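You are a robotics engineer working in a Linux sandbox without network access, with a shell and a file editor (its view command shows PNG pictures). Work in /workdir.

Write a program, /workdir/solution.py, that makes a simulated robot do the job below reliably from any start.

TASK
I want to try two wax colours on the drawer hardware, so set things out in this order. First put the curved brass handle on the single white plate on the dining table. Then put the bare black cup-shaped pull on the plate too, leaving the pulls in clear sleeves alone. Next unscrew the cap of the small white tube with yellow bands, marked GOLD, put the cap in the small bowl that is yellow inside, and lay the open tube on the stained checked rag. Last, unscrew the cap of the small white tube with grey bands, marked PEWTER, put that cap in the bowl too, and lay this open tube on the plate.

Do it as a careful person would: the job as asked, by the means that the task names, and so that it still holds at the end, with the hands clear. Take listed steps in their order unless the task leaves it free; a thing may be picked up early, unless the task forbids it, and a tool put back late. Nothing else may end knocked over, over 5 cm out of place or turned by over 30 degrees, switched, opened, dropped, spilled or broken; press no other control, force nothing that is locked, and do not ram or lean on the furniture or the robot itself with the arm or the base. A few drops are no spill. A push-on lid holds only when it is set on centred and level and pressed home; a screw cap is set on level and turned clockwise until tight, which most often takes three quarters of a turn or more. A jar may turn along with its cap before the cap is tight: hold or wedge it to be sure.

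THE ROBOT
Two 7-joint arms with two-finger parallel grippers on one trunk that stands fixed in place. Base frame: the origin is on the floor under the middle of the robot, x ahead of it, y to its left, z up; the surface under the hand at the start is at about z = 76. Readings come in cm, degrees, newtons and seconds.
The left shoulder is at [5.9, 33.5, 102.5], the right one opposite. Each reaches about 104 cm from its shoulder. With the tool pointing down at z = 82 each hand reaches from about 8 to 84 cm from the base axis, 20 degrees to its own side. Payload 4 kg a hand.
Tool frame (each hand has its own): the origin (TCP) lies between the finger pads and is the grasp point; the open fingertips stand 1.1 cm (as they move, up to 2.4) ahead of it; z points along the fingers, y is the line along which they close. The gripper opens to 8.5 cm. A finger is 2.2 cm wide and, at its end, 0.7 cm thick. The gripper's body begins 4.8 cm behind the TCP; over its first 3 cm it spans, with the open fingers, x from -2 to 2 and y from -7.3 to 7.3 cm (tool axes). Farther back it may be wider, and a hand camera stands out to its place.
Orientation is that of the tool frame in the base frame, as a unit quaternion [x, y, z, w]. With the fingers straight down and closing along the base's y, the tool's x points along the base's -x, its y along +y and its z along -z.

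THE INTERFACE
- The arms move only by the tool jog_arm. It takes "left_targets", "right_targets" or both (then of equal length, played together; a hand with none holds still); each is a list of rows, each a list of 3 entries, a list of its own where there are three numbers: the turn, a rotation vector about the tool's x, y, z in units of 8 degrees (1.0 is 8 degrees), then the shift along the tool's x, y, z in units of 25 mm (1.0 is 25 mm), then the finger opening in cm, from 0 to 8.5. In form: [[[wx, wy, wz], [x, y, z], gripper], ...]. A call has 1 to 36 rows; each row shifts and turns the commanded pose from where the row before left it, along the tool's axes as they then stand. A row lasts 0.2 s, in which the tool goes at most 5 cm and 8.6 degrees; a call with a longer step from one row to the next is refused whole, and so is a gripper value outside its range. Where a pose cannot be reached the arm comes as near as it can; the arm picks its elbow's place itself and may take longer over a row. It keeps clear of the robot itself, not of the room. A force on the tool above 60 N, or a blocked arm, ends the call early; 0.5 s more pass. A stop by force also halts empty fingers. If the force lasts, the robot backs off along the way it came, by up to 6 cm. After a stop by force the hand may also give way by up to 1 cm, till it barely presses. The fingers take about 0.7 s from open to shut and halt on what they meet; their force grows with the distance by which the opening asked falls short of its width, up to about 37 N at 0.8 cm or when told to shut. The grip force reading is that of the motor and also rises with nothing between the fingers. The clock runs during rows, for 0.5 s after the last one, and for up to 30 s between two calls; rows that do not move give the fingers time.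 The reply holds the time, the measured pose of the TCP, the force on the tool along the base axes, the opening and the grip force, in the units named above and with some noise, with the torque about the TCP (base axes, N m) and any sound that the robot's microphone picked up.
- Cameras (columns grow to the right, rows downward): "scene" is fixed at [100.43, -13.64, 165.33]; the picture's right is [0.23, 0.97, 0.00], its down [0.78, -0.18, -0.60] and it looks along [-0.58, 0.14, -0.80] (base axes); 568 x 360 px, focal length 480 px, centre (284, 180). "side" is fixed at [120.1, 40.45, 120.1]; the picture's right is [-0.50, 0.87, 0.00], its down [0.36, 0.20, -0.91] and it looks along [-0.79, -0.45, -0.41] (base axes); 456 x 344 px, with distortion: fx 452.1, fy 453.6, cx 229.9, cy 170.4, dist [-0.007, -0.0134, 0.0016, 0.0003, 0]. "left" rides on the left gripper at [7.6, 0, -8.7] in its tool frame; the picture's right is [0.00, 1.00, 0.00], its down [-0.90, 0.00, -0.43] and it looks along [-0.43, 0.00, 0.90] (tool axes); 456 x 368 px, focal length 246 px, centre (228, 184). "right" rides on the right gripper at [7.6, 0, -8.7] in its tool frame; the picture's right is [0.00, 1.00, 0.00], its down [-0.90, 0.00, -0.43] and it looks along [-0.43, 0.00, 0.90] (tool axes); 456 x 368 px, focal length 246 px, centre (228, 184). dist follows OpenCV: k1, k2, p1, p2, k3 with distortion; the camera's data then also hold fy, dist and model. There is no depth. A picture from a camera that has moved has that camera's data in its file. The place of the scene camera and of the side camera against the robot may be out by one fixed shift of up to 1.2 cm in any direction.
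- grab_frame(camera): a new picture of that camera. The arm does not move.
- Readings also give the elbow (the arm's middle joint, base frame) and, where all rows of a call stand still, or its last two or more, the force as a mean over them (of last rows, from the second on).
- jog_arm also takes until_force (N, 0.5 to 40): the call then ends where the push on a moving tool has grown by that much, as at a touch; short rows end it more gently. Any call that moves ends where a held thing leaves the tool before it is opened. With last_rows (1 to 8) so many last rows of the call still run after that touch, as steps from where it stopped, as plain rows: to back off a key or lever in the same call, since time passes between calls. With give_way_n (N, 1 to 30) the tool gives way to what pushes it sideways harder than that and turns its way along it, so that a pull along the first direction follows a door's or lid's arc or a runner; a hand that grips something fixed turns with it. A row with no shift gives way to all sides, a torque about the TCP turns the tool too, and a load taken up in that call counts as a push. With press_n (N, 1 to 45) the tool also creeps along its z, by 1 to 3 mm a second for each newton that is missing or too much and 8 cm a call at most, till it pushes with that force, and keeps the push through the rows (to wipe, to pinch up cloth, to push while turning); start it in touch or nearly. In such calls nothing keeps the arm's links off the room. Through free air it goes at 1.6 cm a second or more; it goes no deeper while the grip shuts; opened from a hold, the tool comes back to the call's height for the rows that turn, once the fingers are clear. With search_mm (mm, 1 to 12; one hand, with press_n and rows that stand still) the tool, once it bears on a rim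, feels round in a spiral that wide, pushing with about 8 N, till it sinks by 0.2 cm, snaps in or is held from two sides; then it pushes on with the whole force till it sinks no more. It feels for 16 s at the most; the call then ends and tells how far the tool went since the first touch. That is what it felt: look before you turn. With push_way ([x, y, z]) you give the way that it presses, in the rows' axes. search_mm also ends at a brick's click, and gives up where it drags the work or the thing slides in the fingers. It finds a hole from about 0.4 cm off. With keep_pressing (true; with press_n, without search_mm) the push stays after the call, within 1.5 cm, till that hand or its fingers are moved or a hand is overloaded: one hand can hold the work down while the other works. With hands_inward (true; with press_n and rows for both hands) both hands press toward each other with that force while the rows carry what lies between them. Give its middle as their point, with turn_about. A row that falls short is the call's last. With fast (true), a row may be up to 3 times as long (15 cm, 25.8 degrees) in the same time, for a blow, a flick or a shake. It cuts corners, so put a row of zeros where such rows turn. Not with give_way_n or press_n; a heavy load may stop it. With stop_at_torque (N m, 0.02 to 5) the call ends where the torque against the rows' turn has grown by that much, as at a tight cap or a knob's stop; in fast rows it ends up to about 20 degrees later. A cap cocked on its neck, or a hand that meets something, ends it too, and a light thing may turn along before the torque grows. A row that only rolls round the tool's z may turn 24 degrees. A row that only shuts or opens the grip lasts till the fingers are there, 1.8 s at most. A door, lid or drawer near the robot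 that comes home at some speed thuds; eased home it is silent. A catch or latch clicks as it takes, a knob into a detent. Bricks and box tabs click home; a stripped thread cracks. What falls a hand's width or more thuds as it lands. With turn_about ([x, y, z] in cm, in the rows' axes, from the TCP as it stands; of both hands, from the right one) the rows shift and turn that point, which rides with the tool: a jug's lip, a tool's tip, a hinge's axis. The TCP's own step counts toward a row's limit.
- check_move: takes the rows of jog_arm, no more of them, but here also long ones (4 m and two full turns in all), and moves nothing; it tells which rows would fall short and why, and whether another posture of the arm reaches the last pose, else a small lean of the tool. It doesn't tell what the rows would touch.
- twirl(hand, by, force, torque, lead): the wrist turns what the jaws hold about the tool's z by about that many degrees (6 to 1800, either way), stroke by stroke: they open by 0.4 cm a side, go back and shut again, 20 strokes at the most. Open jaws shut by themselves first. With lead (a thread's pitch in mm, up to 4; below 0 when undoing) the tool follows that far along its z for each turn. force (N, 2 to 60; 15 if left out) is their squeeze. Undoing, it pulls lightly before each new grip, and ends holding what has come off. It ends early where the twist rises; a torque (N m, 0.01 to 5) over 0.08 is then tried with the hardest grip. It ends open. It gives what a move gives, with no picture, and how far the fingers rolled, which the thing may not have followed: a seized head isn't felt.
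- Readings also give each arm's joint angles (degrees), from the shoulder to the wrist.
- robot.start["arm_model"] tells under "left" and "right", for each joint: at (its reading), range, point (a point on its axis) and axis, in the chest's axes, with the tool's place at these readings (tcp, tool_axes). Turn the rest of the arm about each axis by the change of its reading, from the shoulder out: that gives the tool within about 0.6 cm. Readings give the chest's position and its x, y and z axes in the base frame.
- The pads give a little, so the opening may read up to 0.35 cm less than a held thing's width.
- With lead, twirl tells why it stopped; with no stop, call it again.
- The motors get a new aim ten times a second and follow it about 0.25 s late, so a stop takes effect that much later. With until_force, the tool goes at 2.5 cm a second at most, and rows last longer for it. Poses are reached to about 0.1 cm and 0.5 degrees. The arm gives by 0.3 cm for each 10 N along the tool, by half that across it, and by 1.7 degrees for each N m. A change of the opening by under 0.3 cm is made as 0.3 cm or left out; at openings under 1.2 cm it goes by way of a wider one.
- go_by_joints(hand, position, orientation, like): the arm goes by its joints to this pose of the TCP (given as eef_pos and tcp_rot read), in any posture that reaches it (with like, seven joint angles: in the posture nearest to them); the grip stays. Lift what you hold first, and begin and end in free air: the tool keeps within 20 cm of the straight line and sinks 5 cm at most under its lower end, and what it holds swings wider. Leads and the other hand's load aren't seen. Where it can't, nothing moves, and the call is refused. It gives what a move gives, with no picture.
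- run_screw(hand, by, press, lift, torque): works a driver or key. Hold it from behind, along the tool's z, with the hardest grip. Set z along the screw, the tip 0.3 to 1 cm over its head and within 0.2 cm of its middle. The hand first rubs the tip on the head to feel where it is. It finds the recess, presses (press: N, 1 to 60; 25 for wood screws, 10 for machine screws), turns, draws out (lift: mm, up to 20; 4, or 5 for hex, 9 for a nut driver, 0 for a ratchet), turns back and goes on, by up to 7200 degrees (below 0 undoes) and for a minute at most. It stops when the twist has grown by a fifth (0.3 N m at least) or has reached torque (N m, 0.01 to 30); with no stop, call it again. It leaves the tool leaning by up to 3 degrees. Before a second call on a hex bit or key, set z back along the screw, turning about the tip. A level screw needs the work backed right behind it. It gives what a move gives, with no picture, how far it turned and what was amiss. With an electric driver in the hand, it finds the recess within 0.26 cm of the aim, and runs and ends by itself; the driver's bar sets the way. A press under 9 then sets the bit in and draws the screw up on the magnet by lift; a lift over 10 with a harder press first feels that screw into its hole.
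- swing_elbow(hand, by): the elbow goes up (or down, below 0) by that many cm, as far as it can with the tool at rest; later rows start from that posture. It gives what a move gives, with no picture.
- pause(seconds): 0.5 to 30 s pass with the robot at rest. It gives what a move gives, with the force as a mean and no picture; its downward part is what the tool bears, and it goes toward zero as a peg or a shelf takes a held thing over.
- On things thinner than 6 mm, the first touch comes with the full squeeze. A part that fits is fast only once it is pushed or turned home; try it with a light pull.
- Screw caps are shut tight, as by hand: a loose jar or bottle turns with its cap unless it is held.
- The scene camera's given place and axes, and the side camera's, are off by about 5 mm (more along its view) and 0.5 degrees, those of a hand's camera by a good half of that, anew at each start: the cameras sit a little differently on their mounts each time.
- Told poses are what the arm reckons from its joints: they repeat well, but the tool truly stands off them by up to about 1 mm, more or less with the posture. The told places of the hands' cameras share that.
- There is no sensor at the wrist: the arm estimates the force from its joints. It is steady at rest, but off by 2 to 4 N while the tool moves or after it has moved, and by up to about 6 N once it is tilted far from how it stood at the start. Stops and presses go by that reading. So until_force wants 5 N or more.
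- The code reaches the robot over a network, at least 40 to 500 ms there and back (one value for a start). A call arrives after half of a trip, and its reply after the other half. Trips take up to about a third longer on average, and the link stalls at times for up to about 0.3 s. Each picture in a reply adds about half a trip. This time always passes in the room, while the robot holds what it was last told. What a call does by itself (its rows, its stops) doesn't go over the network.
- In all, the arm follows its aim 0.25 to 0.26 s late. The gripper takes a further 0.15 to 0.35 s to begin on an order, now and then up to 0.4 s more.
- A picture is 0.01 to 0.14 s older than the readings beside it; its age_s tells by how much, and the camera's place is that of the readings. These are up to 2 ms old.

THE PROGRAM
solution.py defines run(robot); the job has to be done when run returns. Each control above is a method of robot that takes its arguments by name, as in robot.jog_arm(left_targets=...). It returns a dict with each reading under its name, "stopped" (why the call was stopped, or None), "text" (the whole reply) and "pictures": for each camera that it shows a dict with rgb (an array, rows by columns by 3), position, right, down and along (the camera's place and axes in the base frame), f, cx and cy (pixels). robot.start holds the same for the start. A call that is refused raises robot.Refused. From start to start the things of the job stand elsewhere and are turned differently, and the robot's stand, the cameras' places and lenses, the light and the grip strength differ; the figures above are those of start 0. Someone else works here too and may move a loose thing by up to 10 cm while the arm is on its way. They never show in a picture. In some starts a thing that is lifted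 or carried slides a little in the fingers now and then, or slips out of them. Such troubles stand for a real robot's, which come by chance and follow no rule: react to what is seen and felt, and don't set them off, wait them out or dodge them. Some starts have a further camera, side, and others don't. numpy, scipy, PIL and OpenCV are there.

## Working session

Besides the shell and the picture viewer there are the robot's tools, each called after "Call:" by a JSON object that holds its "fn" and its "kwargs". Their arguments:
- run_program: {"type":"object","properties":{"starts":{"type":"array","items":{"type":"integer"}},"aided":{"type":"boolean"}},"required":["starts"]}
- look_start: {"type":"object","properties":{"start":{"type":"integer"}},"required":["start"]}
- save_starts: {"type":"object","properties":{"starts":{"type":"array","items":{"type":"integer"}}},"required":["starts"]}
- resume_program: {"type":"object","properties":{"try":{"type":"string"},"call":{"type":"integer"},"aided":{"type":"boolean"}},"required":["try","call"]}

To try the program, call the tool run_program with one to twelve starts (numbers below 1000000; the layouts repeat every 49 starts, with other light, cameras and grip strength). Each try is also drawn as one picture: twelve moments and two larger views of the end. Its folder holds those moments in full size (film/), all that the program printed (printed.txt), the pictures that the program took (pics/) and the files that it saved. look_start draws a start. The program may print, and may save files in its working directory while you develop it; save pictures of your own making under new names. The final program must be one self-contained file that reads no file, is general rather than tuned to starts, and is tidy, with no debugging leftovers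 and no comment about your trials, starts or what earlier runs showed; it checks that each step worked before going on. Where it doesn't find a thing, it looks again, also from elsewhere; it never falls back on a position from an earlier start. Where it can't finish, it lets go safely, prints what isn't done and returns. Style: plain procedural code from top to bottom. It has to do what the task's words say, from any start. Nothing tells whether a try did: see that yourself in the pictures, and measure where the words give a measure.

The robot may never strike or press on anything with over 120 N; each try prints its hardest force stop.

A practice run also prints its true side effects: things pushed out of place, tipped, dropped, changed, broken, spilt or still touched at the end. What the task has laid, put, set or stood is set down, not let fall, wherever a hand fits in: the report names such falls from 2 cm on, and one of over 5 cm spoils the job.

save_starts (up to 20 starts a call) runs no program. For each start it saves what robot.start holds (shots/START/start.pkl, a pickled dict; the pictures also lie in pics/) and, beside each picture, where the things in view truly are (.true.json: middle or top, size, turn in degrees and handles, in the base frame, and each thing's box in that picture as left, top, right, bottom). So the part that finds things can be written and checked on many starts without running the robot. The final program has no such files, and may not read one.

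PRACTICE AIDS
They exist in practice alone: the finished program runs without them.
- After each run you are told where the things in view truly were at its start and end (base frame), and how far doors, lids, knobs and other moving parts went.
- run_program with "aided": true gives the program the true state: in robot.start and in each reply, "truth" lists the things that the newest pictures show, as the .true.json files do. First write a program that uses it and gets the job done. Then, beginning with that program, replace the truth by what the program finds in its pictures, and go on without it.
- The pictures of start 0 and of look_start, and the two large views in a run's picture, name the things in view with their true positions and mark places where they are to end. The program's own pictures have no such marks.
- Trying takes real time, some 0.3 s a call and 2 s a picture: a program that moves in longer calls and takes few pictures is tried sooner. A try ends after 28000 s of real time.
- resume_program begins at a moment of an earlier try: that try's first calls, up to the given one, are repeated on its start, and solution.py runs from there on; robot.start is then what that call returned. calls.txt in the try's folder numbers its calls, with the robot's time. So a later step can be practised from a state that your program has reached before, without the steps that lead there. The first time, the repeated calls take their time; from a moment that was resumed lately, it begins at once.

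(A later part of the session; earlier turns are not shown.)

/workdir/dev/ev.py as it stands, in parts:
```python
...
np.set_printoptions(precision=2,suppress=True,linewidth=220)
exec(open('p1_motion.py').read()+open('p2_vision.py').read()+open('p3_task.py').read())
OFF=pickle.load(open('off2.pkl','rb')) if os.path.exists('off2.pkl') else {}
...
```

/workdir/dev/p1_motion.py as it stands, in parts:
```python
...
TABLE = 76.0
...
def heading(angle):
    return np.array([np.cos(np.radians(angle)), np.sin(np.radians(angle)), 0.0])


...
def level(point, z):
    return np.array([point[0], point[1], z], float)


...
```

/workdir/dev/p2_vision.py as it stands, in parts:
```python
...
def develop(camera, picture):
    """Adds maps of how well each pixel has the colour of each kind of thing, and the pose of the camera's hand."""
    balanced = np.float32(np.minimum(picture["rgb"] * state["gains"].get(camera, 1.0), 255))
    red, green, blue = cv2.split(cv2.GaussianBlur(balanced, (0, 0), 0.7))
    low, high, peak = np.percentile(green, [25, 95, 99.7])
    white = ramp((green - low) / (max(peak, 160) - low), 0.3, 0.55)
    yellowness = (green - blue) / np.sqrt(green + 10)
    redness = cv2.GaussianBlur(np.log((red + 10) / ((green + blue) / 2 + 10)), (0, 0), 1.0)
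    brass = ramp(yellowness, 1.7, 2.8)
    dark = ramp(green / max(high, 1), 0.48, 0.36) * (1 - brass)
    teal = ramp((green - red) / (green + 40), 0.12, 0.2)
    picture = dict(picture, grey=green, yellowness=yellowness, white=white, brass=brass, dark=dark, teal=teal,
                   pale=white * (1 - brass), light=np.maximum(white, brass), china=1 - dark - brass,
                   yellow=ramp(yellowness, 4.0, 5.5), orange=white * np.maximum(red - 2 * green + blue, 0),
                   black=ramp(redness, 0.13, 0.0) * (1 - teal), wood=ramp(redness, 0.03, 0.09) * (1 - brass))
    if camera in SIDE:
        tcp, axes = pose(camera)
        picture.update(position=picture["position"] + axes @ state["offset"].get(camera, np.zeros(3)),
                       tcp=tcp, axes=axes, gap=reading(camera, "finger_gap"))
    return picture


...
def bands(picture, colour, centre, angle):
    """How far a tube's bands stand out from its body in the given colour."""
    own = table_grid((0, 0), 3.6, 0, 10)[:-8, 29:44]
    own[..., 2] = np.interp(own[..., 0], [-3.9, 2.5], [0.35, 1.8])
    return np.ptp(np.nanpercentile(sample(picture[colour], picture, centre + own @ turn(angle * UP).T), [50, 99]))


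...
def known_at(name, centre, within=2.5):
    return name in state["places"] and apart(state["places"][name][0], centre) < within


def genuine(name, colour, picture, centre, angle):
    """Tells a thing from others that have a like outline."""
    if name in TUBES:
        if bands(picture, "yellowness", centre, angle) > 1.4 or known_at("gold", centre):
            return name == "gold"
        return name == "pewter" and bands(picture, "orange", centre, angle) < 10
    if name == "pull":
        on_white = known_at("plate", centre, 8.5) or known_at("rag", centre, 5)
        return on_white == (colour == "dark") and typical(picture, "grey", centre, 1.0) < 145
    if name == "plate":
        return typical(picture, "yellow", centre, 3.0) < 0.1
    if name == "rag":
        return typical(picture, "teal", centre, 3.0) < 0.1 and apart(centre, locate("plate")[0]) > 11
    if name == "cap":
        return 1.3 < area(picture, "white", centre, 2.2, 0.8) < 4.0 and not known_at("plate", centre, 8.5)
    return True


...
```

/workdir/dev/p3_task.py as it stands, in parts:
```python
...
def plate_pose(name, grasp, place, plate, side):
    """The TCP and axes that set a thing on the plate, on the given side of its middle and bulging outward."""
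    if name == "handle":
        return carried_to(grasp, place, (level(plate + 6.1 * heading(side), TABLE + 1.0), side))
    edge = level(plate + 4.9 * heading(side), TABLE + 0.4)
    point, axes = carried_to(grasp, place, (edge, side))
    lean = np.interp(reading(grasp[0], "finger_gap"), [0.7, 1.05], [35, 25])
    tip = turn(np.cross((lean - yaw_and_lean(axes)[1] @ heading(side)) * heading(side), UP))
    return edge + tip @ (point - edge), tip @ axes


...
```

```bash
cd /workdir/dev; cat > ed.py <<'EOF'
def sub(f,a,b):
    s=open(f).read(); assert s.count(a)==1,(f,a,s.count(a)); open(f,'w').write(s.replace(a,b))
m='p1_motion.py'; v='p2_vision.py'; t='p3_task.py'
EOF
python - <<'EOF'
from ed import *
sub(v,'''        if bands(picture, "yellowness", centre, angle) > 1.4 or known_at("gold", centre):
            return name == "gold"
        return name == "pewter" and bands(picture, "orange", centre, angle) < 10
''','''        warmth = bands(picture, "warmth", centre, angle)
        if warmth > 1.4:
            return name == "gold" and bands(picture, "yellowness", centre, angle) > 0.6 * warmth
        return name == ("gold" if known_at("gold", centre) else "pewter")  # glare can wash yellow bands out
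''')
sub(v,'''orange=white * np.maximum(red - 2 * green + blue, 0),''','''warmth=(red - blue) / np.sqrt(green + 10),''')
sub(t,'''(level(plate + 6.1 * heading(side), TABLE + 1.0), side)''','''(level(plate + 6.15 * heading(side), TABLE + 1.65), side)''')
EOF
cd /workdir/runs; c(){ sed -E 's/ q \[.*\] e [0-9]+//' | cut -c1-140; }; grep -B3 -A3 -E "^ +(107.0|249.3|49.3) " 029_start168/log.txt | c;  grep -B3 -A3 -E "^ +(336.7) " 029_start161/log.txt | c
```

```text
SEE pull (array([63.53, 18.13]), 292) true ([63.3, 17.8, 77.1], -158.0, 0)
   44.3 l 4 [63.5  18.12 82.03] -158 [-0.  0.] g 5.6 5.61 0.1 F [0.4, 0.5, 0.7] 
   47.5 l 8 [63.57 18.09 78.49] -158 [0. 0.] g 5.6 5.61 0.0 F [-0.8, 0.7, 1.0] 
   49.3 l 3 [63.6  18.02 78.56] -158 [ 0. -0.] g 0.0 1.08 31.9 F [-0.3, -0.2, 1.2] STOP stopped in row 1 (left hand): the held thing left th
   51.1 l 5 [63.51 18.14 84.91] -158 [-0. -0.] g 0.0 0.0 24.5 F [-0.4, 0.5, -0.8] STOP stopped in row 5 (left hand): the held thing left the
   52.2 l 1 [63.5  18.13 84.93] -158 [-0. -0.] g 0.0 0.0 24.7 F [-0.1, 0.5, -0.8] 
   54.7 l 1 [63.52 18.21 85.47] -158 [0. 0.] g 8.5 8.52 0.1 F [-1.1, -1.8, -1.3] 
--
  100.7 l 4 [ 47.5  -13.07  82.  ] -160 [-0. -0.] g 4.2 4.2 0.0 F [-0.7, 0.2, 0.9] 
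  103.1 l 8 [ 47.66 -13.09  78.44] -160 [0. 0.] g 4.2 4.2 0.1 F [-0.2, 0.4, 1.0] 
  105.4 l 3 [ 47.67 -13.1   78.47] -160 [0. 0.] g 1.85 2.28 15.0 F [-0.5, 0.6, 0.9] 
  107.0 l 5 [ 47.75 -13.05  84.47] -160 [ 0. -0.] g 1.85 1.89 0.0 F [-0.9, 0.3, -0.6] STOP stopped in row 5 (left hand): the held thing left
  108.0 l 1 [ 47.63 -13.03  84.97] -160 [-0. -0.] g 1.85 1.89 0.0 F [-0.6, 0.5, -1.0] 
  109.8 l 1 [ 47.6  -13.11  85.5 ] -160 [-0.  0.] g 8.5 8.52 0.0 F [0.3, 0.6, -0.3] 
PIC 20 pickup-gold left
--
  243.1 l 4 [ 46.29 -23.37  82.03] -148 [-0. -0.] g 4.2 4.23 0.0 F [-0.2, 1.5, 1.0] 
  245.5 l 8 [ 46.23 -23.28  78.44] -148 [-0. -0.] g 4.2 4.23 0.1 F [-0.2, 1.3, 1.4] 
  247.6 l 3 [ 46.2  -23.3   78.52] -148 [ 0. -0.] g 1.85 2.31 18.2 F [-0.2, 0.8, 0.3] 
  249.3 l 5 [ 46.31 -23.26  84.96] -148 [0. 0.] g 1.85 1.77 0.1 F [-0.9, 0.7, 0.1] STOP stopped in row 5 (left hand): the held thing left th
  250.3 l 1 [ 46.23 -23.36  85.  ] -148 [0. 0.] g 1.85 1.89 0.1 F [-0.2, 0.6, 0.1] 
  252.1 l 1 [ 46.39 -23.27  85.49] -148 [-0. -0.] g 8.5 8.52 0.1 F [-0.3, 1.0, -0.4] 
PIC 28 pickup-pewter left
  332.5 r 3 [ 53.69 -15.52  86.18] 170 [ 9. 49.] g 0 0.0 20.7 F [-1.6, -0.9, -0.1] 
  334.1 r 3 [ 53.7  -15.52  86.19] 170 [ 9. 49.] g 3.6 3.6 0.1 F [-0.6, -0.7, 0.5] 
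  334.9 r 1 [ 53.77 -15.13  85.89] 170 [ 9. 49.] g 3.6 3.6 0.3 F [0.3, -1.9, 2.9] 
  336.7 r 3 [ 53.76 -15.21  85.88] 170 [ 9. 49.] g 0 0.0 20.9 F [-0.1, -0.3, 1.6] STOP stopped in row 2 (left hand): the held thing left the
  338.4 r 3 [ 53.76 -15.21  85.88] 170 [ 9. 49.] g 3.6 3.6 0.0 F [-0.3, 0.7, 0.5] 
  339.2 r 1 [ 53.84 -14.83  85.58] 170 [ 9. 49.] g 3.6 3.6 0.1 F [-1.1, -0.7, 0.5] 
  341.0 r 3 [ 53.85 -14.83  85.59] 170 [ 9. 49.] g 0 1.5 27.9 F [-0.9, -0.9, 0.6] 
```

```bash
cd /workdir/dev; awk 'length>120{print FILENAME":"FNR": "length": "$0}' p1_motion.py p2_vision.py p3_task.py; cat p1_motion.py p2_vision.py p3_task.py dev_log.py > ../solution.py; for p in p1_motion p2_vision p3_task; do cp $p.py ${p}_v21.py; done
```

```text
(no output)
```

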